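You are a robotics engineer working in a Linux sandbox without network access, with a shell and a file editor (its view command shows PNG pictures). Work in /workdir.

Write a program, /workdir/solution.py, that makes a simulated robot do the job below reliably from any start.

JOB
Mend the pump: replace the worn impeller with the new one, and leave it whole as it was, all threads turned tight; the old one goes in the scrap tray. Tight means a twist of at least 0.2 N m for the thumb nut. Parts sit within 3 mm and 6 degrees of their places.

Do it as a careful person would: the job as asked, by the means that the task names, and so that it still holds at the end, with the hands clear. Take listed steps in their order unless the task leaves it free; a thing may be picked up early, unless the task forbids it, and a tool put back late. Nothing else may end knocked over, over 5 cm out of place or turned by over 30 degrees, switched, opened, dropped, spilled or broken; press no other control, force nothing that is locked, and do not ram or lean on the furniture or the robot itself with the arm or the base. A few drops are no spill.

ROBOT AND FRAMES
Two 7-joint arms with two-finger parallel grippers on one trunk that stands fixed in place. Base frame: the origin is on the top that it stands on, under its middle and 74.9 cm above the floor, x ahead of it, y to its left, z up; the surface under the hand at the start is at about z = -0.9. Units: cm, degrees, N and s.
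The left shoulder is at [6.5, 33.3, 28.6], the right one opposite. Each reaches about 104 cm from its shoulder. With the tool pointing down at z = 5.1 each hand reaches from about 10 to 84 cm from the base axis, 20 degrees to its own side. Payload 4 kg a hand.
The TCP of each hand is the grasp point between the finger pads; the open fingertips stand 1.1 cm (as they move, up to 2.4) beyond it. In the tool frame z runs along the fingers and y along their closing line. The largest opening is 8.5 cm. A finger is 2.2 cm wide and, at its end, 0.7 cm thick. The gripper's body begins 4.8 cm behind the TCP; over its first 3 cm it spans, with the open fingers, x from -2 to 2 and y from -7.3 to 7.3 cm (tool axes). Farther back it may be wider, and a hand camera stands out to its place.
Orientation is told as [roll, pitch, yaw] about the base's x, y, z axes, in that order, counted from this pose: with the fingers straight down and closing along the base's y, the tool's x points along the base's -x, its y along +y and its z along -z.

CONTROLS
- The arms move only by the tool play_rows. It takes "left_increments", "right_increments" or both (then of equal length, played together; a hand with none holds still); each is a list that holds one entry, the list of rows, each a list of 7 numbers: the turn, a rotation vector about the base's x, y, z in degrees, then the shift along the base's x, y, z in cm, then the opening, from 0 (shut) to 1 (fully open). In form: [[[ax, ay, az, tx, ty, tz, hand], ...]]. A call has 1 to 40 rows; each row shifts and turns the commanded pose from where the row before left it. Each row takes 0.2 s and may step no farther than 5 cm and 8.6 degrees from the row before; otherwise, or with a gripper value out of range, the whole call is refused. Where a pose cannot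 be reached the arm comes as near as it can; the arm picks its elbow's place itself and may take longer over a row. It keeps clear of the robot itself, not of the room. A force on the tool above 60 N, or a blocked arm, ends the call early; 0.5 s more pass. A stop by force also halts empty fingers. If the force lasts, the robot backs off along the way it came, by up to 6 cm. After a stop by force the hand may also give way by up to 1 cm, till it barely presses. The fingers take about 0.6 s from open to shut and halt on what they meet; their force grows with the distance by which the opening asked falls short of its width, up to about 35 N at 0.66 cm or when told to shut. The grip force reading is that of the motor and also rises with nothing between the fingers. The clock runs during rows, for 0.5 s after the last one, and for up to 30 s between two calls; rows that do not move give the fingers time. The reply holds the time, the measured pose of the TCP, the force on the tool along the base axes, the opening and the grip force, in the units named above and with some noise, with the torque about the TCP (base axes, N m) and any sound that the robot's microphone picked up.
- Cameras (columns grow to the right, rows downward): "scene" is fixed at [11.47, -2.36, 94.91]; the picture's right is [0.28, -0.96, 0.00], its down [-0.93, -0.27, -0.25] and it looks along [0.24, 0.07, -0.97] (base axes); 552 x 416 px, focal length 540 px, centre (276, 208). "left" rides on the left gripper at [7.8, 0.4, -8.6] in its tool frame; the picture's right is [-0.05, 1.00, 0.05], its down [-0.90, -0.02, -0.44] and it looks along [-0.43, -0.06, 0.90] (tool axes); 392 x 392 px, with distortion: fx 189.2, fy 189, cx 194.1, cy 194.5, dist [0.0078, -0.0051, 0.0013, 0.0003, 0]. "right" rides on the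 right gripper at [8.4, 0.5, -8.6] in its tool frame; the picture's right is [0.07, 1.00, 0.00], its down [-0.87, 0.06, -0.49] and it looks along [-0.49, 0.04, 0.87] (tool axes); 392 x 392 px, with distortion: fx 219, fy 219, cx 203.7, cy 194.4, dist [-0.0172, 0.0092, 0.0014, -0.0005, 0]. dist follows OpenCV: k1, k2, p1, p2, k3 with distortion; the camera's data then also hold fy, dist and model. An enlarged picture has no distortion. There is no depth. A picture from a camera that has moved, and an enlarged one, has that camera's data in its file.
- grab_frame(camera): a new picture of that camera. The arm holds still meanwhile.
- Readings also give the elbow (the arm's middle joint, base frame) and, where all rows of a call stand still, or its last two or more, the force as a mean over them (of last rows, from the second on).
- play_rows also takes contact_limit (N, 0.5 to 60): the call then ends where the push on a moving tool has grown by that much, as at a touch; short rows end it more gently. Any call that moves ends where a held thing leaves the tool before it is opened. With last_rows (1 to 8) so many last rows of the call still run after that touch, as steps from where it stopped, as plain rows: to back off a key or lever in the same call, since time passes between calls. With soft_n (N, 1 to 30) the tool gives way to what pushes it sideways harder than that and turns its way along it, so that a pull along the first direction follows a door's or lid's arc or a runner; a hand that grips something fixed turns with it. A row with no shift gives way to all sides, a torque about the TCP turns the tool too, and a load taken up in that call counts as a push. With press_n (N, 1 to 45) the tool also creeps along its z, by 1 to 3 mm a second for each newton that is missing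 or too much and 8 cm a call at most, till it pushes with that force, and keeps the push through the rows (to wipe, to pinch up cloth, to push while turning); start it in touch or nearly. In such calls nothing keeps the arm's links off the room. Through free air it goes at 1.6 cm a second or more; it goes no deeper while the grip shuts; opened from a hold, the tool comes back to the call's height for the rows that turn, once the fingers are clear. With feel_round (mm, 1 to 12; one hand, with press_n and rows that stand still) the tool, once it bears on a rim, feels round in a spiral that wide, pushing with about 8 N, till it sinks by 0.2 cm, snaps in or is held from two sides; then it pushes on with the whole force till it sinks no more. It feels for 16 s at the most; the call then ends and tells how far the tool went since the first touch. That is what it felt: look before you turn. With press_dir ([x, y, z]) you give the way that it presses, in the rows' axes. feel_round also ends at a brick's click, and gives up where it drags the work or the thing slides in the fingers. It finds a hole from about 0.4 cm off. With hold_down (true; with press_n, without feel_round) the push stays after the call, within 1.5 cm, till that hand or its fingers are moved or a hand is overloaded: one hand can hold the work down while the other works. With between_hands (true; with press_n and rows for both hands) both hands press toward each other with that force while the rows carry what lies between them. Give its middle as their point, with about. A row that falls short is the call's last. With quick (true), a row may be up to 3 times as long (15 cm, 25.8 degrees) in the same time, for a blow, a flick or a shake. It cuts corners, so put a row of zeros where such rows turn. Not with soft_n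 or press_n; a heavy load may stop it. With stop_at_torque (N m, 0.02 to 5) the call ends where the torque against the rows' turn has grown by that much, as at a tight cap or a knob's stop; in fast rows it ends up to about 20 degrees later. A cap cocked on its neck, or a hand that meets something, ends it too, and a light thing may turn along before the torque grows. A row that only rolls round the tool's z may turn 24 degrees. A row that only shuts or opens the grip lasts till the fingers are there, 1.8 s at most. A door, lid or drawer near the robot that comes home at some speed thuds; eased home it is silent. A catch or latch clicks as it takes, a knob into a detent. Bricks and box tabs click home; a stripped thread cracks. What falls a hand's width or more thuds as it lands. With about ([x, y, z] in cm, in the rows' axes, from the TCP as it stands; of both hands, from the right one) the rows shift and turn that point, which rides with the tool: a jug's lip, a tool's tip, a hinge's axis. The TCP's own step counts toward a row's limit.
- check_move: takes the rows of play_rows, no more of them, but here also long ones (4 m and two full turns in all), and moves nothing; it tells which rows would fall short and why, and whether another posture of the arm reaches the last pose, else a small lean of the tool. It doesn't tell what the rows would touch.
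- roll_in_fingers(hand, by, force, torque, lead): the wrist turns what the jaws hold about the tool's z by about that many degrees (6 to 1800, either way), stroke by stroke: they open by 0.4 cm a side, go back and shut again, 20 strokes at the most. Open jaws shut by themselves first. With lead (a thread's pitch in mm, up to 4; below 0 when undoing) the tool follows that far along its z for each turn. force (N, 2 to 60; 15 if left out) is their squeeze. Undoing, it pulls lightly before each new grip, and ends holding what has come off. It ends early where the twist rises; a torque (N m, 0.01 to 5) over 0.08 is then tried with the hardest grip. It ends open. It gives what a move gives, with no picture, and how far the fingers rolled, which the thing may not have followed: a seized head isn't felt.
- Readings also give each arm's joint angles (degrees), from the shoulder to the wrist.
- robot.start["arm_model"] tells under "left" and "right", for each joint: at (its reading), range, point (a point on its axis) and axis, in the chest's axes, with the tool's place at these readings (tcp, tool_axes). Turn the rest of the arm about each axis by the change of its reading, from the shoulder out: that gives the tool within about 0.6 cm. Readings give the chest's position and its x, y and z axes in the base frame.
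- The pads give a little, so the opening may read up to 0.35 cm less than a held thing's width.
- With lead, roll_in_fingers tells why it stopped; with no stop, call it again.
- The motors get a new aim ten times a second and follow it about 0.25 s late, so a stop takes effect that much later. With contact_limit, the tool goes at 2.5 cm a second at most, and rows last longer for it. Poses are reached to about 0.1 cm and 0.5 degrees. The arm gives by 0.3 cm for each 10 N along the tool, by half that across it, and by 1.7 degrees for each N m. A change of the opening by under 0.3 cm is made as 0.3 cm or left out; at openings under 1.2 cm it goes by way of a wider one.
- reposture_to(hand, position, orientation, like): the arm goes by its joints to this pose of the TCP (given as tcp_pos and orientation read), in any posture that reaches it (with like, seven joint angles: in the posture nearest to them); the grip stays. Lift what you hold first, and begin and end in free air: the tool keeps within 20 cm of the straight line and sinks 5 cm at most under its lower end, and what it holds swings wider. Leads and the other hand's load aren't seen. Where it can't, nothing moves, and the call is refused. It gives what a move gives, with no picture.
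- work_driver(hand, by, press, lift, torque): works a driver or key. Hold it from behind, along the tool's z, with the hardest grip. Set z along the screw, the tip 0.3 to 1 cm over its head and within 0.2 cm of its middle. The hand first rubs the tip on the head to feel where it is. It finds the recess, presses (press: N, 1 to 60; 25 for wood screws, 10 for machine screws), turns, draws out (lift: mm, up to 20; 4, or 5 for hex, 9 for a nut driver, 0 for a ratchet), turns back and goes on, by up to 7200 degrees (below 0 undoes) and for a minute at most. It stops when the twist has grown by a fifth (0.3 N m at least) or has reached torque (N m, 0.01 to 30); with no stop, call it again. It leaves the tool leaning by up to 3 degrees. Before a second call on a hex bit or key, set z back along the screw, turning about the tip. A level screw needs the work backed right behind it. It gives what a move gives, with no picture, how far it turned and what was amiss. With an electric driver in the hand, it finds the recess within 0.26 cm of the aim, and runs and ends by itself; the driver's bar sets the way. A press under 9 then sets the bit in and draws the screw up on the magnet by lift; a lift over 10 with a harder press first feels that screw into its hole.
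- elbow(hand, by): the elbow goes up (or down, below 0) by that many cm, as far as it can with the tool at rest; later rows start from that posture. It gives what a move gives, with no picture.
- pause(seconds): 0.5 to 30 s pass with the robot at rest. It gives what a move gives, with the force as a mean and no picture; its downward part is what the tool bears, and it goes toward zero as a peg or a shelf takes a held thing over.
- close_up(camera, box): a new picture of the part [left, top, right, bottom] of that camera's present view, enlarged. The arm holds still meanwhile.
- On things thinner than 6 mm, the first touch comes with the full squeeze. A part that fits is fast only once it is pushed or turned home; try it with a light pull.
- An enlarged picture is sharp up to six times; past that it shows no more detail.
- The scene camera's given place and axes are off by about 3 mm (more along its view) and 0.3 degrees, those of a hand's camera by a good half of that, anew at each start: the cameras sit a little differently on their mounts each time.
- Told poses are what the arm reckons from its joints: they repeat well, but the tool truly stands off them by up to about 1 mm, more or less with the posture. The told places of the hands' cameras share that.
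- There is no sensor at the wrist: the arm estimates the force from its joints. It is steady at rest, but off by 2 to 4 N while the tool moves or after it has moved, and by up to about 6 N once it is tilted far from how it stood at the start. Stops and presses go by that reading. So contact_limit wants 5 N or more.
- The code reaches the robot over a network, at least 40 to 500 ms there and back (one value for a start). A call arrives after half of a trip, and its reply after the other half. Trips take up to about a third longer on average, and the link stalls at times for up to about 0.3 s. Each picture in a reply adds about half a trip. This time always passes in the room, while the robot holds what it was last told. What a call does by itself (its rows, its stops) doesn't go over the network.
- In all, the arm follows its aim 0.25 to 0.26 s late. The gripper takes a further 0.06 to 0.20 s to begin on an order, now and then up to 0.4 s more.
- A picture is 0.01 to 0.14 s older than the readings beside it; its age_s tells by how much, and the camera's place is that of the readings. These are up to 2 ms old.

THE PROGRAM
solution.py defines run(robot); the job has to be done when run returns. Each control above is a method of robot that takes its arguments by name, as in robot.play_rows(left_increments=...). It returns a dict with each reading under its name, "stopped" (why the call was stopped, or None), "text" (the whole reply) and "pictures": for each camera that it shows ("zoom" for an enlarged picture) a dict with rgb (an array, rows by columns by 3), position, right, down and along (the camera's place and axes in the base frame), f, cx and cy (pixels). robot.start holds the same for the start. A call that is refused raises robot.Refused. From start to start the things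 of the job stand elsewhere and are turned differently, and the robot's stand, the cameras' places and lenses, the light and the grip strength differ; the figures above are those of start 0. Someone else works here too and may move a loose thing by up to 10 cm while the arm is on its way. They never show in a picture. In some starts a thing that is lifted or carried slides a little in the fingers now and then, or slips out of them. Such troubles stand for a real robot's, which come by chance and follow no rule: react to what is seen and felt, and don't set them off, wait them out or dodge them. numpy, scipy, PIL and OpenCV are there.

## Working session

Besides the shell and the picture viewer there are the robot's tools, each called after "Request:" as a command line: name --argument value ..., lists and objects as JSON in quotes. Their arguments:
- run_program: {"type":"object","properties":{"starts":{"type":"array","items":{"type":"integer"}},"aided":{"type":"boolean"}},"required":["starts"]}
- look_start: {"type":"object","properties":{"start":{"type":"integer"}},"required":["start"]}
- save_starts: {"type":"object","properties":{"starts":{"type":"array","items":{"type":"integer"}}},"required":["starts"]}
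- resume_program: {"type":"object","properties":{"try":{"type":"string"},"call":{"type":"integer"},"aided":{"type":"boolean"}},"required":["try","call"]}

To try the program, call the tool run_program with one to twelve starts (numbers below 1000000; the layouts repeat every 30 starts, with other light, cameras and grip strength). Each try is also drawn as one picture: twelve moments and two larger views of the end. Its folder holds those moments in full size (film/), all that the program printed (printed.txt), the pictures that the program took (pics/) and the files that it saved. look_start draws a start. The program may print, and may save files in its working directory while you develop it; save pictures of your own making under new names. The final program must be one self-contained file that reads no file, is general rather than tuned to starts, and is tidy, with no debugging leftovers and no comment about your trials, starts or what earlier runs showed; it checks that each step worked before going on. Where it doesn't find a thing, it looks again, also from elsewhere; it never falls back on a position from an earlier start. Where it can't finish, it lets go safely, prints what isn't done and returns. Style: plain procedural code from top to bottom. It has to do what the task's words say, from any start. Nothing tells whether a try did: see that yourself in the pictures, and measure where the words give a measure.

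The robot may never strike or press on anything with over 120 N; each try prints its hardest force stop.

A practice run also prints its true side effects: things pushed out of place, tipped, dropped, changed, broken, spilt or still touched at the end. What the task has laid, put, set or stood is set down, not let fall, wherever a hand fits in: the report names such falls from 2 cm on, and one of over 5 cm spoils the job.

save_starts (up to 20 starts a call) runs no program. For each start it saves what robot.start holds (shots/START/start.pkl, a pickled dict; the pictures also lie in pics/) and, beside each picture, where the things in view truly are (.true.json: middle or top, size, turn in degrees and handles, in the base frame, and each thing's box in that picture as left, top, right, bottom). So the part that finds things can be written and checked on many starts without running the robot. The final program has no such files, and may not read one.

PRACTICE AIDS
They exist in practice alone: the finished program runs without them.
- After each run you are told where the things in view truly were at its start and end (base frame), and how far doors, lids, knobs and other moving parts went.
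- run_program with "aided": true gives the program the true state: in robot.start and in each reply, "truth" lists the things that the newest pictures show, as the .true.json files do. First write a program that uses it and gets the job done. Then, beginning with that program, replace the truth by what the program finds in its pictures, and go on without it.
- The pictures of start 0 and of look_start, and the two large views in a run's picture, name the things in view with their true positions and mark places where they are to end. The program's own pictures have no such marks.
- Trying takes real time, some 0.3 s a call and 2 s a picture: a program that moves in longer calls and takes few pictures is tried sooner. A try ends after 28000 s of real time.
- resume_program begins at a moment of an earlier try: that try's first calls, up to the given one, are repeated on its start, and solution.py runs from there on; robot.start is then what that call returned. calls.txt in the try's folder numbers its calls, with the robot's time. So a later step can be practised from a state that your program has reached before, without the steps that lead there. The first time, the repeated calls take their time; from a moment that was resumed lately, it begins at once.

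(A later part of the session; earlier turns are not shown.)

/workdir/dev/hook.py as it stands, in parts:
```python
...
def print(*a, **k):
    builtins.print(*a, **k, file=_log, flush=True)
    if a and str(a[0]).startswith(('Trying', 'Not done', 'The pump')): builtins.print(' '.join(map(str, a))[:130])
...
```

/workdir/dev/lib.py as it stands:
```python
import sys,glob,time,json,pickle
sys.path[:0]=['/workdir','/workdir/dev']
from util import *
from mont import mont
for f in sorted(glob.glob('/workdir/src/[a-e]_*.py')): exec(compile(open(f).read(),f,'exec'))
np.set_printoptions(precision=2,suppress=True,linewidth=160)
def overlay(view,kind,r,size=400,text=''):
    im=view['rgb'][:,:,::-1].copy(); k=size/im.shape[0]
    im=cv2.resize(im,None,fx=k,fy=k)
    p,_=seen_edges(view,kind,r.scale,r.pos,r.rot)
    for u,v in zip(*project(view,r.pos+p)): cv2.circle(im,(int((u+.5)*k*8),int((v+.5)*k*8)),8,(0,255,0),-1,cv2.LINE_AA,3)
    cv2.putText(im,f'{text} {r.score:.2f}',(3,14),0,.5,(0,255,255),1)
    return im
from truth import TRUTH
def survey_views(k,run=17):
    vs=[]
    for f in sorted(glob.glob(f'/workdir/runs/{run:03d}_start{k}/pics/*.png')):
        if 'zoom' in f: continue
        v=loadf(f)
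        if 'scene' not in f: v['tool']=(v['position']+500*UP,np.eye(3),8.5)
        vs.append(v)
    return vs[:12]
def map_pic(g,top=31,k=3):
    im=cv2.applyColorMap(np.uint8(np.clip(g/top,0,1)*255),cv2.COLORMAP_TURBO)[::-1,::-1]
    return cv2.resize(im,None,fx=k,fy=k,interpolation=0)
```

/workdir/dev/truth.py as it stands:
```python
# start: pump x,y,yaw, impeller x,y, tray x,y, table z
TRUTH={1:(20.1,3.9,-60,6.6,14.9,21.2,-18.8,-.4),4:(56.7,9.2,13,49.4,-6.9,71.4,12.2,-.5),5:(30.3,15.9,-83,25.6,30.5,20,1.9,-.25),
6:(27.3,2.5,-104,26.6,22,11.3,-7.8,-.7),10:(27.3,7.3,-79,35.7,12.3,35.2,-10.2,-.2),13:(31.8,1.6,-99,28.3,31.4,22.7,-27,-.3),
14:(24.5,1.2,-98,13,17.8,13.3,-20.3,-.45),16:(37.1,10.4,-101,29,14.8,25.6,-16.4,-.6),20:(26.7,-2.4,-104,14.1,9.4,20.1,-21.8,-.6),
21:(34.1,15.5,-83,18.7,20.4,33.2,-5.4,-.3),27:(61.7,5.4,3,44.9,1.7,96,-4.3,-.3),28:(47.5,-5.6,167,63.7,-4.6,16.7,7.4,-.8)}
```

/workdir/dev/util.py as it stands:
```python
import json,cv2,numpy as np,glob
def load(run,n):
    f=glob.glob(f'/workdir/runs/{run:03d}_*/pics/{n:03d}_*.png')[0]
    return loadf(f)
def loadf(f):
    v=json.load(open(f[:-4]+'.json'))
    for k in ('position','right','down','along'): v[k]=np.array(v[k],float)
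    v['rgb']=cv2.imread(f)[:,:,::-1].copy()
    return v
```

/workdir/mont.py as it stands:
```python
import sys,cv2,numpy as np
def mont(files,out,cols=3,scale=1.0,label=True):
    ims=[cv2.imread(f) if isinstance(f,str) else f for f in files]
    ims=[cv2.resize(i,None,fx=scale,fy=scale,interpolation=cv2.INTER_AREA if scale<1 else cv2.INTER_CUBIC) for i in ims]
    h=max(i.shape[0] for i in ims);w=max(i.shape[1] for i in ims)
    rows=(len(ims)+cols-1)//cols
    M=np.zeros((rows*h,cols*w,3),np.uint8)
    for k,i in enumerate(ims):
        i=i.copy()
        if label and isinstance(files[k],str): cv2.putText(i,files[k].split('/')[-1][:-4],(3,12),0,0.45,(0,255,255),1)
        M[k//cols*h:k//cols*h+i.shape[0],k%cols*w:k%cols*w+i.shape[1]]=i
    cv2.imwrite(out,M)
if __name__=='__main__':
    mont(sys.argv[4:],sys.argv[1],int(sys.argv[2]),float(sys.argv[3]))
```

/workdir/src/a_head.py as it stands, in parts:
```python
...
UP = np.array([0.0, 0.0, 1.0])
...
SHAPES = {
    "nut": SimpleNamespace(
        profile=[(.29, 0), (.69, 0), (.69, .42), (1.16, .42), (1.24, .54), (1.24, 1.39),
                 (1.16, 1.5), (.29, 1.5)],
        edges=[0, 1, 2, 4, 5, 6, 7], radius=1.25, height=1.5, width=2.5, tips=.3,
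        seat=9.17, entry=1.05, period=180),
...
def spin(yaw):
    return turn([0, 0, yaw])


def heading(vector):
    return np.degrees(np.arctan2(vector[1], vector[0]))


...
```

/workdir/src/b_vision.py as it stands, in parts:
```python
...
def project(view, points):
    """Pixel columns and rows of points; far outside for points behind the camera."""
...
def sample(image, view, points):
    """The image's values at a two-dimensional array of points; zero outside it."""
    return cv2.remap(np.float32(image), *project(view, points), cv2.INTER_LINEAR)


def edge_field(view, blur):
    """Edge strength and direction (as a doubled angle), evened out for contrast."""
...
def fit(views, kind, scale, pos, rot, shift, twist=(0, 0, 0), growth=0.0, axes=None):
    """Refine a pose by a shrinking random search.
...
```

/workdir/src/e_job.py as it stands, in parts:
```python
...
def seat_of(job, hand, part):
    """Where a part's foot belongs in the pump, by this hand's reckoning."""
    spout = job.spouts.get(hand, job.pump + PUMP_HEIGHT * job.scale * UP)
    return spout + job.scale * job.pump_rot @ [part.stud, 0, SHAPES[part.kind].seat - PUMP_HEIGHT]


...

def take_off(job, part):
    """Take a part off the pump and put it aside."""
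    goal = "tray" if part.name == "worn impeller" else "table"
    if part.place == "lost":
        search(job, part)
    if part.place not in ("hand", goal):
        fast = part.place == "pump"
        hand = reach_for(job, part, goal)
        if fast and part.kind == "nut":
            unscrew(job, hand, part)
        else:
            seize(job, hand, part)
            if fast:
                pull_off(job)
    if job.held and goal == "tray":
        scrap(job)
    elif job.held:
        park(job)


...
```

View /workdir/m0.png

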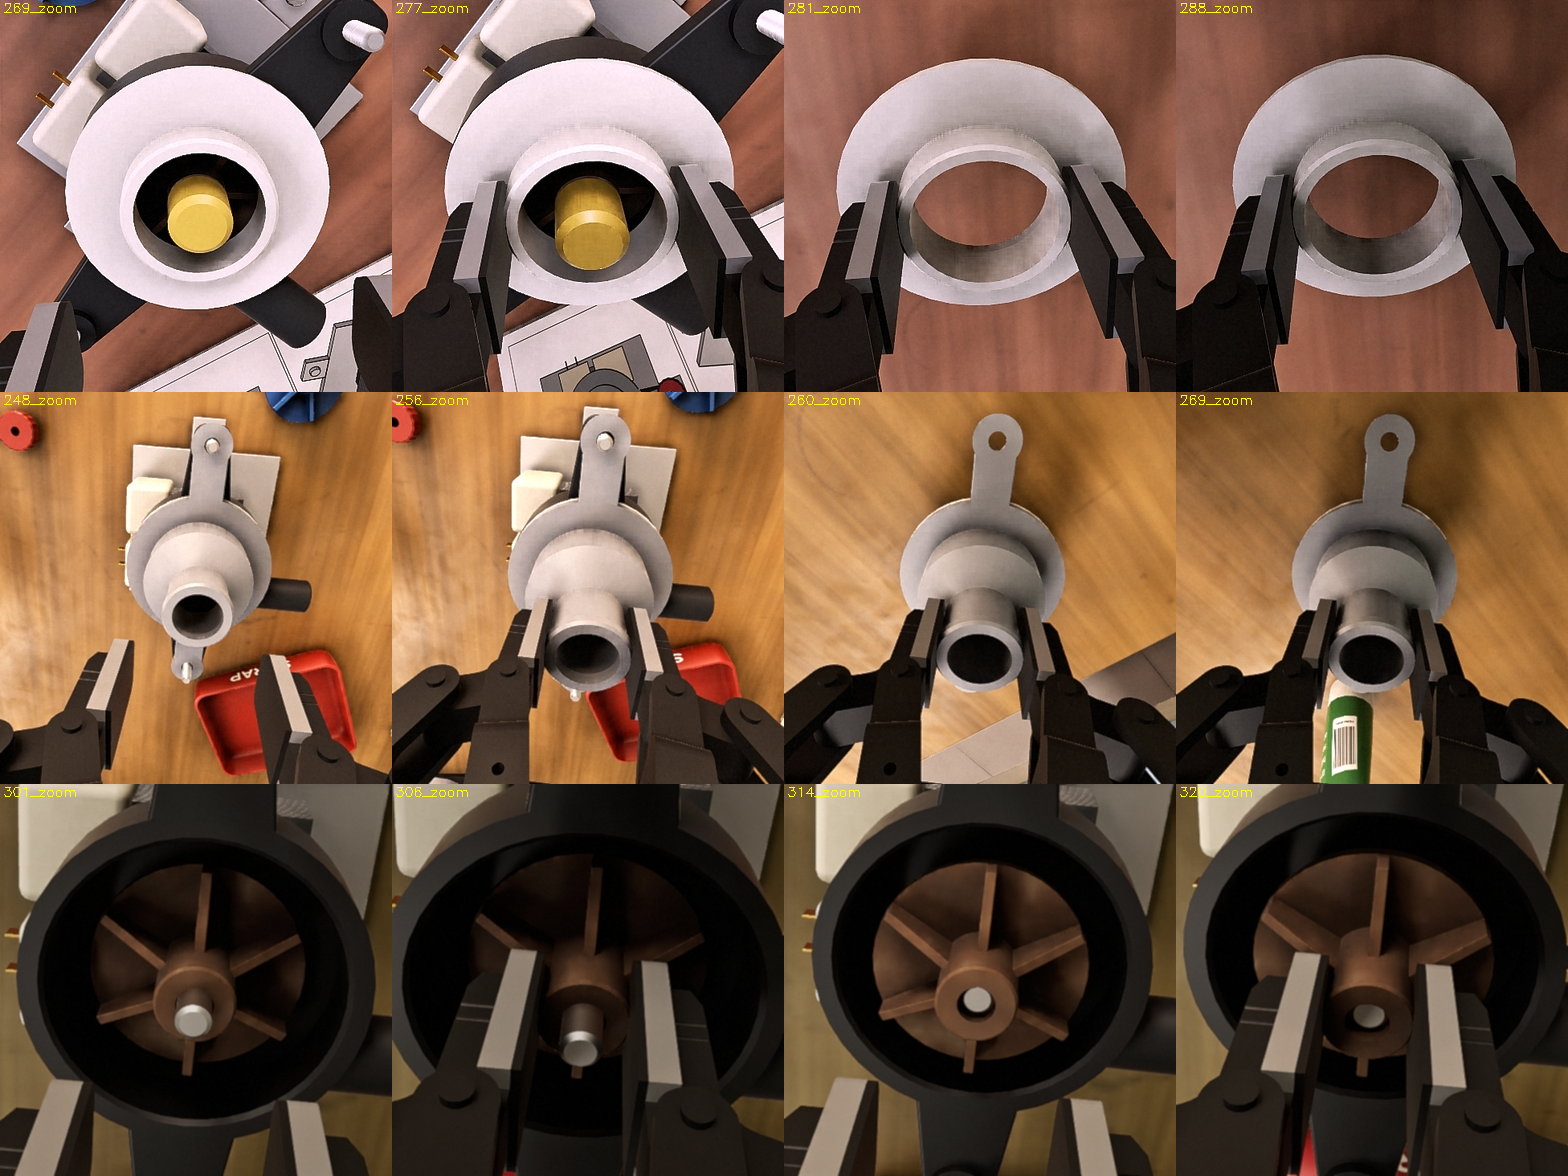

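View /workdir/m1.png

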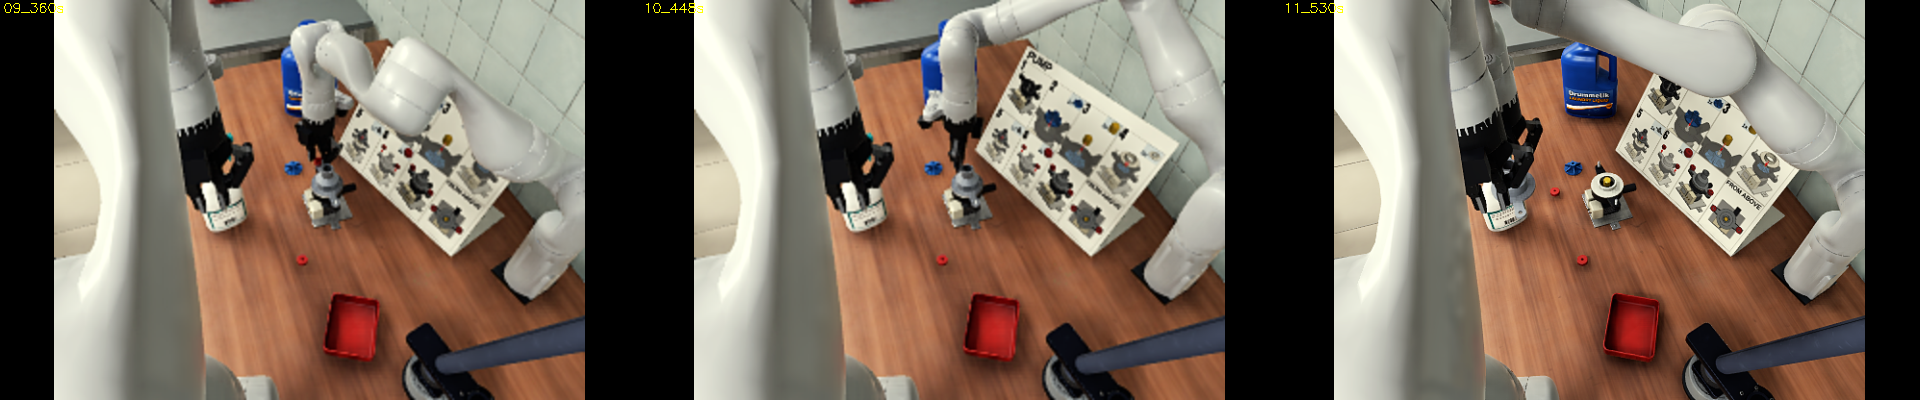

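```bash
cd /workdir; cat >> dev/lib.py <<'E'
import zlib,os
def state(pattern): return SimpleNamespace(**pickle.loads(zlib.decompress(open(sorted(glob.glob('/workdir/runs/'+pattern))[0],'rb').read())))
def zooms(run,t0,t1):
    """zoom views of a run between two robot times, corrected and with tool"""
    d='/workdir/runs/'+run
    ts=[float(l.split()[1]) for l in open(d+'/calls.txt') if 'close_up' in l]
    return [f for f,t in zip(sorted(glob.glob(d+'/pics/*_zoom.png'),key=lambda f:int(os.path.basename(f).split('_')[0])),ts) if t0+.3<t<=t1+.3]
E
cat runs/020_start46/pics/277_zoom.json; echo; cat > t.py <<'E'
exec(open('dev/lib.py').read())
data={}
for run in sorted(glob.glob('runs/020_*')):
    run=run[5:]; S=sorted(glob.glob(f'runs/{run}/state_*')); ts=[int(os.path.basename(s).split('_')[1])/10 for s in S]+[1e9]
    done=set()
    for i,s in enumerate(S):
        if 'take_off' not in s or s.split('_')[-1] in done: continue
        done.add(s.split('_')[-1])
        job=state(s[5:]); part=[p for p in job.parts.values() if s.endswith('_'+p.name.replace(' ','')+'.bin')][0]
        hand=state(S[i+1][5:]).hand
        for n,f in enumerate(zooms(run,ts[i],ts[i+1])[:1 if part.kind=='nut' else 2]):
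            v=loadf(f); v0=job.first_views[hand]
            A=lambda v:np.array([v['right'],v['down'],v['along']]).T
            axes=A(v)@A(v0).T@v0['tool'][1]; tcp=v['position']-axes@v0['tool'][1].T@(v0['position']-v0['tool'][0])
            v['position']=v['position']+axes@job.mount_error[hand]; v['tool']=(tcp,axes,SHAPES[part.kind].width*job.scale+(1.1 if n==0 else -.1))
            r=fit([v],part.kind,job.scale,seat_of(job,hand,part),job.pump_rot,(.15,.15,0),(0,0,2),.01)
            data.setdefault(part.kind,[]).append((v,r,r.scale/job.scale))
pickle.dump(data,open('/tmp/fits.pkl','wb'))
ims=[]
for kind,L in data.items():
    print(kind,len(L),'scale',np.mean([x[2] for x in L]).round(3),'score',np.mean([x[1].score for x in L]).round(2))
    sh=SHAPES[kind]; rs=np.arange(.1,sh.radius+.5,.02); zs=np.arange(-.5,sh.height+.5,.02); acc=np.zeros((2,len(zs),len(rs)))
    for v,r,_ in L:
        F=edge_field(v,0); a0=heading(v['position']-r.pos)
        for a in np.arange(0,360,7.5):
            d=spin(a0+a)[:,0]; P=r.pos+r.scale*(rs[None,:,None]*d+zs[:,None,None]*UP)
            u,w=project(v,P); u2,w2=project(v,P+.05*spin(a0+a)[:,1]); an=2*np.arctan2(w2-w,u2-u); f=sample(F,v,P)
            acc[int(90<a<=270)]+=-(f[...,0]*np.cos(an)+f[...,1]*np.sin(an))/24/len(L)
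    k=2 if sh.radius>2 else 4
    im=np.uint8(np.clip(np.dstack([acc[0],(acc[0]+acc[1])/2,acc[1]])/1.2,0,1)**1.5*255)[::-1]; im=cv2.resize(im,None,fx=k,fy=k)
    for i,(r_,z_) in enumerate(sh.profile): cv2.circle(im,(int(((r_-rs[0])/.02+.5)*k),int(((zs[-1]-z_)/.02+.5)*k)),3,(0,255,0) if i in sh.edges else (255,0,255),1)
    ims.append(im); m=acc.mean(0); pk=np.argwhere((m==ndimage.maximum_filter(m,7))&(m>.33))
    print('  ',[(round(float(rs[j]),2),round(float(zs[i]),2),round(float(m[i,j]),2)) for i,j in pk])
mont(ims,'m0.png',3)
E
python3 t.py
```

```text
{"position": [32.56, 16.67, 19.28], "right": [0.8834, 0.4686, -0.0009], "down": [0.4343, -0.8179, 0.3775], "along": [0.1761, -0.3338, -0.926], "f": 437.0, "cx": 159.0, "cy": 91.7, "age_s": 0.086}
nut 24 scale 1.005 score 0.77
   [(1.26, 0.62, 0.4), (0.18, 1.24, 0.78), (1.24, 1.38, 0.77), (0.3, 1.48, 1.02), (1.16, 1.52, 0.64)]
cover 24 scale 0.999 score 0.72
   [(4.0, 0.24, 0.55), (2.74, 0.6, 0.36), (2.72, 2.4, 0.66), (1.36, 5.14, 0.36), (1.42, 5.32, 0.33), (1.22, 5.4, 0.34), (1.52, 5.58, 0.54), (1.06, 5.68, 1.17), (1.42, 5.7, 0.65)]
ring 14 scale 1.002 score 0.79
   [(1.84, 0.64, 0.41), (3.94, 0.84, 1.02), (2.24, 0.92, 0.58), (0.88, 1.14, 0.45), (1.6, 1.32, 0.37), (2.38, 1.46, 0.35), (2.12, 1.54, 0.39), (2.26, 1.56, 0.38), (1.72, 1.68, 0.43), (2.16, 1.68, 0.39), (2.0, 1.74, 0.38), (2.24, 1.9, 0.64), (1.84, 2.0, 1.3), (2.14, 2.02, 0.58), (1.96, 2.36, 0.41), (0.92, 2.46, 0.61)]
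cap 12 scale 1.005 score 0.89
   [(0.88, 0.02, 0.5), (0.88, 1.34, 1.0), (0.7, 1.52, 0.75)]
impeller 12 scale 1.0 score 0.55
   [(2.52, 0.26, 0.71), (0.88, 2.16, 0.58), (0.84, 2.28, 0.51)]
```

View /workdir/m0.png

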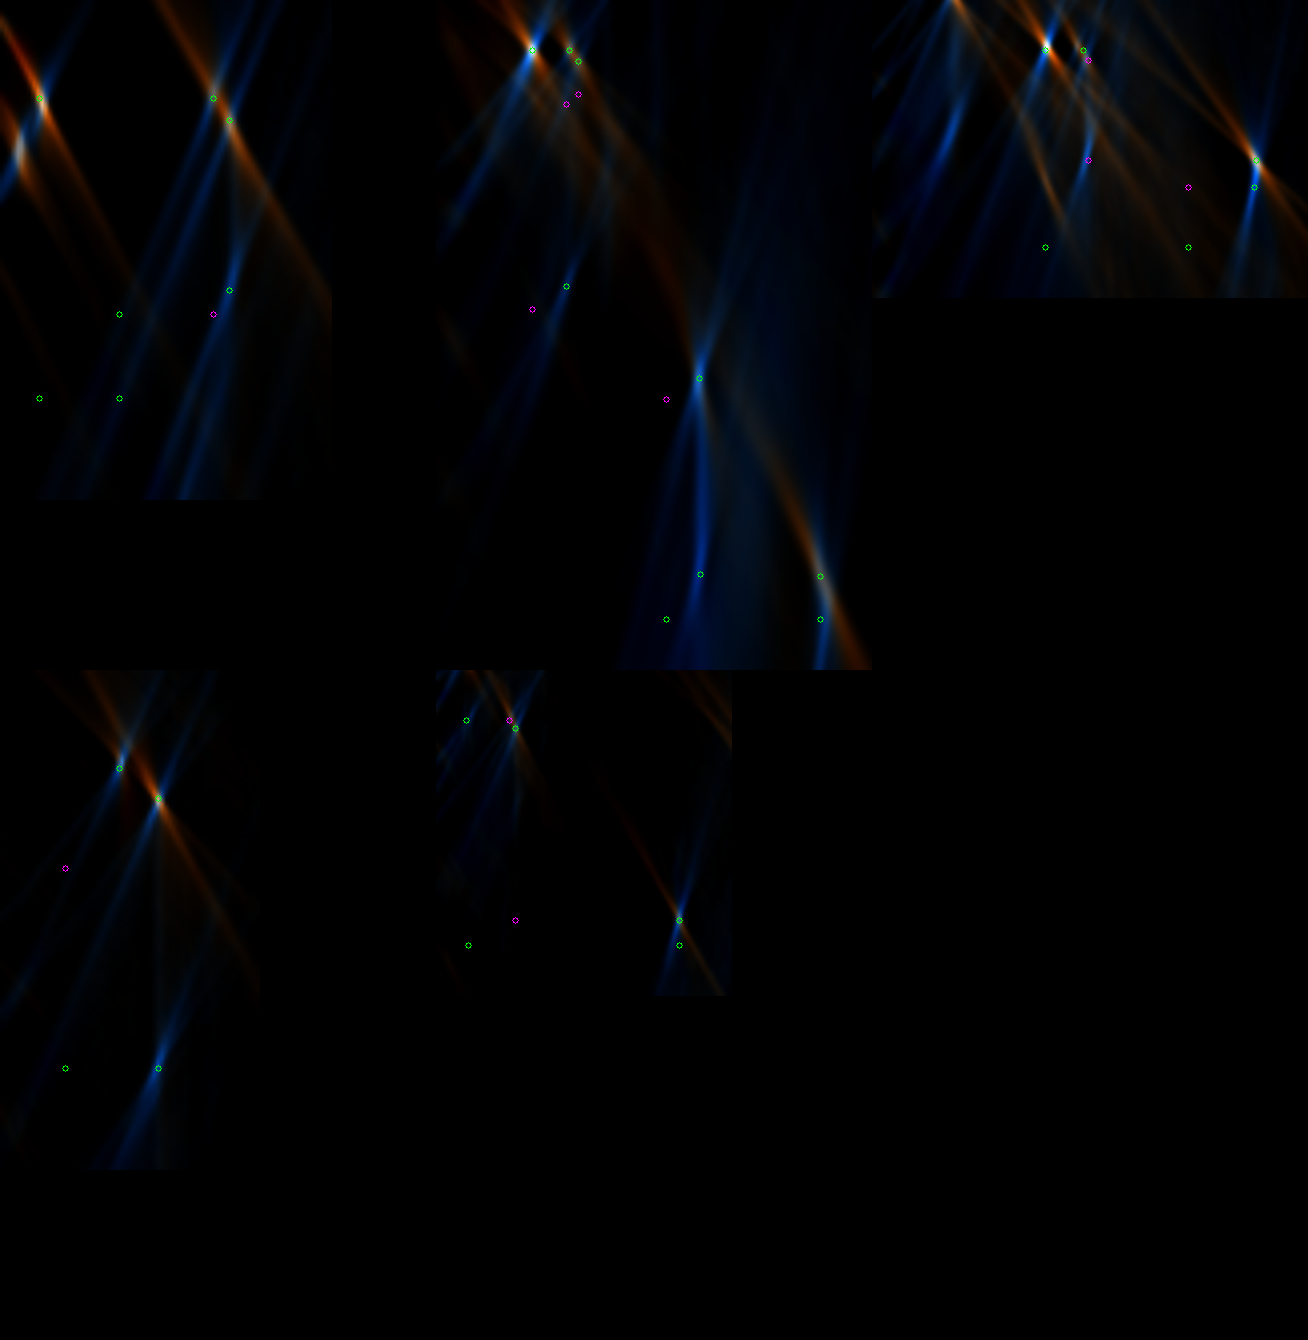

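```bash
cd /workdir && wc -l src/*.py dev/*.py && cat src/a_head.py src/b_vision.py
```

```text
   107 src/a_head.py
   185 src/b_vision.py
   167 src/c_motion.py
   254 src/d_map.py
   504 src/e_job.py
    46 dev/dims.py
    30 dev/hook.py
    32 dev/lib.py
  1219 dev/sol_018.py
     5 dev/truth.py
     9 dev/util.py
    24 dev/x1.py
    12 dev/x2.py
    40 dev/x_base.py
  2634 total
"""Mend the pump: take it apart, swap the impeller and build it up again.

Lengths are in cm and angles in degrees. A part's pose is the middle of its
foot and a rotation. Part sizes are nominal; the true scale is measured.
"""
from itertools import combinations
from types import SimpleNamespace

import cv2
import numpy as np
from scipy import ndimage
from scipy.spatial.transform import Rotation

UP = np.array([0.0, 0.0, 1.0])
FINGERS_DOWN = np.diag([-1.0, 1.0, -1.0])
SIDE = {"left": 1, "right": -1}
OTHER = {"left": "right", "right": "left"}
FULL_OPENING = 8.5
UPPER_ARM, FOREARM, WRIST_TO_TCP = 42.1, 31.4, 31.0
NEAREST, FARTHEST = 26.5, 72.3      # wrist from shoulder
TALLEST = 31.0                      # of the things that stand about
HIGHEST = 43.0                      # for the TCP: shelves may hang overhead
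CELLS = np.dstack(np.mgrid[-12.0:116, -70.0:71])    # x and y on the map of the table

STUD = 6.35                         # from the pump's axis
PUMP_HEIGHT = 14.39
COVER_EYE_POINTS = 80               # edge points on the ends of the cover's ears
PITCH = 0.08
STROKE = 120                        # of the wrist on a nut
PUSH_FITS = ("cap", "impeller")
PUSH = 42.0                         # N, more than the tightest push fit takes
ATTEMPTS = 2
TIGHT = 0.35                        # N m, with a margin over the 0.2 asked for

# profile: half section (radius, height); edges: its corners that show as circles;
# width, tips: where the fingers hold it; seat: height of its foot in the pump;
# entry: how far above the seat it first meets the pump;
# period: the turn after which it sits the same way.
SHAPES = {
    "nut": SimpleNamespace(
        profile=[(.29, 0), (.69, 0), (.69, .42), (1.16, .42), (1.24, .54), (1.24, 1.39),
                 (1.16, 1.5), (.29, 1.5)],
        edges=[0, 1, 2, 4, 5, 6, 7], radius=1.25, height=1.5, width=2.5, tips=.3,
        seat=9.17, entry=1.05, period=180),
    "cover": SimpleNamespace(
        profile=[(2.4, 0), (3.93, 0), (3.93, .43), (2.73, .45), (2.72, 2.41), (1.4, 3.33),
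                 (1.4, 5.15), (1.51, 5.25), (1.51, 5.58), (1.43, 5.69), (1.05, 5.69),
                 (1.05, 3.1), (2.4, 2.2)],
        edges=[0, 1, 2, 3, 4, 5, 8, 9, 10], radius=3.95, height=5.69, width=3.02, tips=3.55,
        seat=8.7, entry=1.55, period=360),
    "ring": SimpleNamespace(
        profile=[(1.82, 0), (3.25, 0), (3.25, .6), (3.91, .6), (3.93, .87), (2.26, .87),
                 (2.26, 1.87), (2.2, 1.97), (1.82, 1.97)],
        edges=[0, 1, 3, 4, 7, 8], radius=3.95, height=1.97, width=4.5, tips=1.03,
        seat=7.83, entry=.65, period=360),
    "cap": SimpleNamespace(
        profile=[(.42, 0), (.88, 0), (.88, 1.35), (.69, 1.5), (0, 1.5), (0, 1), (.42, 1)],
        edges=[0, 1, 2, 3], radius=.9, height=1.5, width=1.75, tips=.2,
        seat=9.03, entry=.85, period=360),
    "impeller": SimpleNamespace(
        profile=[(.42, 0), (2.52, 0), (2.52, .25), (.88, .25), (.88, 2.17), (.82, 2.25),
                 (.39, 2.25)],
        edges=[0, 1, 2, 4, 6], radius=2.55, height=2.25, width=1.75, tips=1.35,
        seat=6.72, entry=3.15, period=60),
}


# ---------------------------------------------------------------- geometry

def turn(vector):
    return Rotation.from_rotvec(vector, degrees=True).as_matrix()


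def spin(yaw):
    return turn([0, 0, yaw])


def heading(vector):
    return np.degrees(np.arctan2(vector[1], vector[0]))


def wrap(angle, period=360):
    return (angle + period / 2) % period - period / 2


def tilt_of(rot):
    return np.degrees(np.arccos(np.clip(rot[2, 2], -1, 1)))


def lean_and_yaw(rot):
    """Split a rotation into a yaw and then a lean (a level rotation vector)."""
    axis = np.cross(UP, rot[:, 2])
    size = np.linalg.norm(axis)
    lean = (axis / size if size > 1e-9 else np.array([1.0, 0, 0])) * tilt_of(rot)
    return lean, heading((turn(-lean) @ rot)[:, 0])


def tip_length(opening):
    """How far the fingertips stand beyond the TCP."""
    return np.sqrt(5.715 ** 2 - (opening / 2 - 0.6) ** 2) - 3.315


def require(condition, complaint):
    if not condition:
        raise RuntimeError(complaint)


# ------------------------------------------------------------------ vision

def project(view, points):
    """Pixel columns and rows of points; far outside for points behind the camera."""
    axes = np.array([view["right"], view["down"], view["along"]], np.float32)
    local = (np.asarray(points) - view["position"]).astype(np.float32) @ axes.T
    depth = np.maximum(local[..., 2], 1e-2)
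    x, y = local[..., 0] / depth, local[..., 1] / depth
    if "dist" in view:
        r2 = np.minimum(x * x + y * y, 2.5)
        gain = 1 + view["dist"][0] * r2 + view["dist"][1] * r2 * r2
        x, y = x * gain, y * gain
    u = np.clip(view["cx"] - 0.5 + view["f"] * x, -9999, 9999)
    v = np.clip(view["cy"] - 0.5 + view.get("fy", view["f"]) * y, -9999, 9999)
    return np.float32(u), np.float32(v)


def sample(image, view, points):
    """The image's values at a two-dimensional array of points; zero outside it."""
    return cv2.remap(np.float32(image), *project(view, points), cv2.INTER_LINEAR)


def edge_field(view, blur):
    """Edge strength and direction (as a doubled angle), evened out for contrast."""
    if "edges" not in view:
        image = cv2.GaussianBlur(np.sqrt(np.float32(view["rgb"]) + 10), (0, 0), 1.1)
        gx, gy = cv2.Sobel(image, -1, 1, 0) / 8, cv2.Sobel(image, -1, 0, 1) / 8
        xx, xy, yy = (gx * gx).sum(2), (gx * gy).sum(2), (gy * gy).sum(2)
        level = 2 * cv2.GaussianBlur(xx + yy, (0, 0), 3.3) + 0.07 ** 2
        view["edges"] = np.dstack([(xx - yy) / level, 2 * xy / level])
    if blur < 0.5:
        return view["edges"]
    return cv2.GaussianBlur(view["edges"], (0, 0), blur) * np.float32(np.hypot(1, blur / 1.2))


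def arc(x, radius, height, start=0, span=360, count=48):
    angle = np.radians(start + span * (np.arange(count) + 0.5) / count)
    cos, sin = np.cos(angle), np.sin(angle)
    return np.c_[x + radius * cos, radius * sin, height + 0 * cos, -sin, cos, 0 * cos]


def segment(start, end, count):
    start, end = np.array(start, float), np.array(end, float)
    along = np.tile((end - start) / np.linalg.norm(end - start), (count, 1))
    return np.c_[np.linspace(start, end, count + 2)[1:-1], along]


def outline(kind, eye):
    """Points and tangents of the edges that an eye sees, in the part's frame."""
    if kind == "closed pump":
        nuts = [np.array([x, 0, 0.52]) for x in (STUD, -STUD)]
        return np.vstack([outline("cover", eye)[:-COVER_EYE_POINTS]]
                         + [outline("nut", eye - at) + np.r_[at, 0, 0, 0] for at in nuts])
    shape = SHAPES[kind]
    lines = [arc(0, *shape.profile[i]) for i in shape.edges]
    for (r0, z0), (r1, z1) in zip(shape.profile, shape.profile[1:]):
        if abs(r0 - r1) < 0.02 and z1 - z0 > 0.8 and np.hypot(*eye[:2]) > 2 * r0:
            graze = np.degrees(np.arccos(r0 / np.hypot(*eye[:2])))
            for side in (graze, -graze):
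                foot = spin(heading(eye) + side) @ [r0, 0, 0]
                lines.append(segment(foot + z0 * UP, foot + z1 * UP, 6))
    if kind == "impeller":
        lines += [segment(spin(a) @ [1, y, 1.2], spin(a) @ [2.5, y, 1.0], 6)
                  for a in range(0, 360, 60) for y in (0.1, -0.1)]
    if kind == "cover":
        lines += [segment([x * 3.9, y, .45], [x * 5.7, y, .45], 10)
                  for x in (1, -1) for y in (0.82, -0.82)]
    lines = np.vstack(lines)
    solid = cv2.fillPoly(np.zeros((400, 300), np.uint8),
                         [np.int32(np.round(np.array(shape.profile) * 50)) + [0, 5]], 1)
    solid = cv2.erode(solid, np.ones((3, 3), np.uint8))
    rays = eye - lines[:, :3]
    rays /= np.linalg.norm(rays, axis=1)[:, None]
    way = lines[:, None, :3] + rays[:, None] * np.geomspace(0.06, 8, 50)[:, None]
    rows = np.clip(np.int32(way[..., 2] * 50 + 5.5), 0, 399)
    columns = np.clip(np.int32(np.hypot(way[..., 0], way[..., 1]) * 50 + 0.5), 0, 299)
    lines = lines[~solid[rows, columns].any(1)]
    if kind == "cover":
        count = COVER_EYE_POINTS // 4
        lines = np.vstack([lines, arc(STUD, .37, .5, count=count), arc(-STUD, .37, .5, count=count),
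                           arc(STUD, 1, .45, -110, 220, count), arc(-STUD, 1, .45, 70, 220, count)])
    return lines


def seen_edges(view, kind, scale, pos, rot):
    """Edge points about pos that this view shows, and the field's value on a true edge."""
    lines = outline(kind, rot.T @ (view["position"] - pos) / scale)
    points, tangents = scale * lines[:, :3] @ rot.T, lines[:, 3:] @ rot.T
    u, v = project(view, pos + points)
    u2, v2 = project(view, pos + points + 0.05 * tangents)
    angle = 2 * np.arctan2(v2 - v, u2 - u)
    rows, columns = view["rgb"].shape[:2]
    shown = (u > 2) & (u < columns - 3) & (v > 2) & (v < rows - 3)
    if "tool" in view:
        tcp, axes, opening = view["tool"]
        eye, ends = (view["position"] - tcp) @ axes, (pos + points - tcp) @ axes
        way = np.linspace(eye + 0 * ends, ends, 60)
        y = abs(way[..., 1]) - opening / 2
        shown &= ~((abs(way[..., 0]) < 1.15) & (y > -0.03) & (y < 1.3)
                   & (way[..., 2] < tip_length(opening))).any(0)
    return points[shown], -np.c_[np.cos(angle), np.sin(angle)][shown]


def agreement(view, field, points, expected):
    """For each row of points, how well they lie on edges of the right direction."""
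    if len(expected) < 20:
        return np.zeros(len(points))
    return np.einsum("ijk,jk->i", sample(field, view, points), expected) / len(expected)


def pixels_per_cm(view, point):
    return view["f"] / max(1.0, (point - view["position"]) @ view["along"])


def fit(views, kind, scale, pos, rot, shift, twist=(0, 0, 0), growth=0.0, axes=None):
    """Refine a pose by a shrinking random search.

    shift and twist (along axes) and growth are the expected errors of the
    position, the rotation and the scale.
    """
    axes = np.eye(3) if axes is None else axes
    random = np.random.default_rng(0)
    prior = np.r_[shift, twist, growth].astype(float)
    free = prior > 0
    middle = np.array([0, 0, SHAPES[kind].height / 2 if kind in SHAPES else 0]) * scale
    centre = pos + rot @ middle
    mean, spread = np.zeros(7), np.diag(prior[free] ** 2)
    for blur in (0.12, 0.06, 0.03, 0.012, 0):
        turned = turn(axes @ mean[3:6])
        now = centre + axes @ mean[:3] - turned @ rot @ middle
        edges = [seen_edges(view, kind, scale, now, turned @ rot) for view in views]
        fields = [edge_field(view, blur * pixels_per_cm(view, centre)) for view in views]
        for _ in range(4):
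            tries = np.tile(mean, (200, 1))
            tries[1:, free] = random.multivariate_normal(mean[free], spread, 199)
            turns = turn(tries[:, 3:6] @ axes.T) * (1 + tries[:, 6, None, None])
            scores = np.zeros(len(tries))
            centres = centre + tries[:, :3] @ axes.T
            for view, field, (points, expected) in zip(views, fields, edges):
                moved = (points @ turned - rot @ middle) @ turns.transpose(0, 2, 1)
                scores += agreement(view, field, moved + centres[:, None], expected) / len(views)
            order = np.argsort(0.004 * ((tries[:, free] / prior[free]) ** 2).sum(1) - scores)
            steps = tries[order[:20]][:, free] - mean[free]
            spread = 0.3 * spread + 0.8 * steps.T @ steps / len(steps)
            mean = tries[order[:10]].mean(0)
    rot = turn(axes @ mean[3:6]) @ rot
    return SimpleNamespace(pos=centre + axes @ mean[:3] - rot @ middle * (1 + mean[6]), rot=rot,
                           scale=scale * (1 + mean[6]), score=scores[order[0]])


def sweep(view, kind, scale, guesses, span):
    """The best of some poses, each shifted level over a grid of +-span."""
    steps = np.linspace(-span, span, 2 * int(span / 0.15) + 1)
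    shifts = np.array([(x, y, 0) for x in steps for y in steps])
    field = edge_field(view, 0.08 * pixels_per_cm(view, guesses[0][0]))
    best = (-np.inf, None, None)
    for pos, rot in guesses:
        points, expected = seen_edges(view, kind, scale, pos, rot)
        scores = agreement(view, field, pos + shifts[:, None] + points, expected)
        if scores.max() > best[0]:
            best = (scores.max(), pos + shifts[scores.argmax()], rot)
    return best[1:]


def tint(view):
    """Log ratios red to green and green to blue, and the brightness."""
    image = cv2.GaussianBlur(np.float32(view["rgb"]), (0, 0), 0.8)
    logs = np.log(image + 8)
    return logs[..., 0] - logs[..., 1], logs[..., 1] - logs[..., 2], image.max(2)


def colour_mask(view, colour):
    red, green, light = tint(view)
    if colour == "red":
        least = np.clip(np.percentile(red, 85) + 0.25, 0.55, 0.9)
        return (red > least) & (green < 0.5 * red) & (light > 40)
    if colour == "blue":
        return (red + green < -0.55) & (red < -0.15) & (light > 25)
    if colour == "yellow":
        return (green > 0.6) & (red > 0) & (red < 0.7) & (light > 60)
    if colour == "brown":
        return (red > 0.15) & (red < 0.8) & (green > 0) & (green < 0.6)
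    return (abs(red) < 0.22) & (abs(green) < 0.25) & (light > 55)
```

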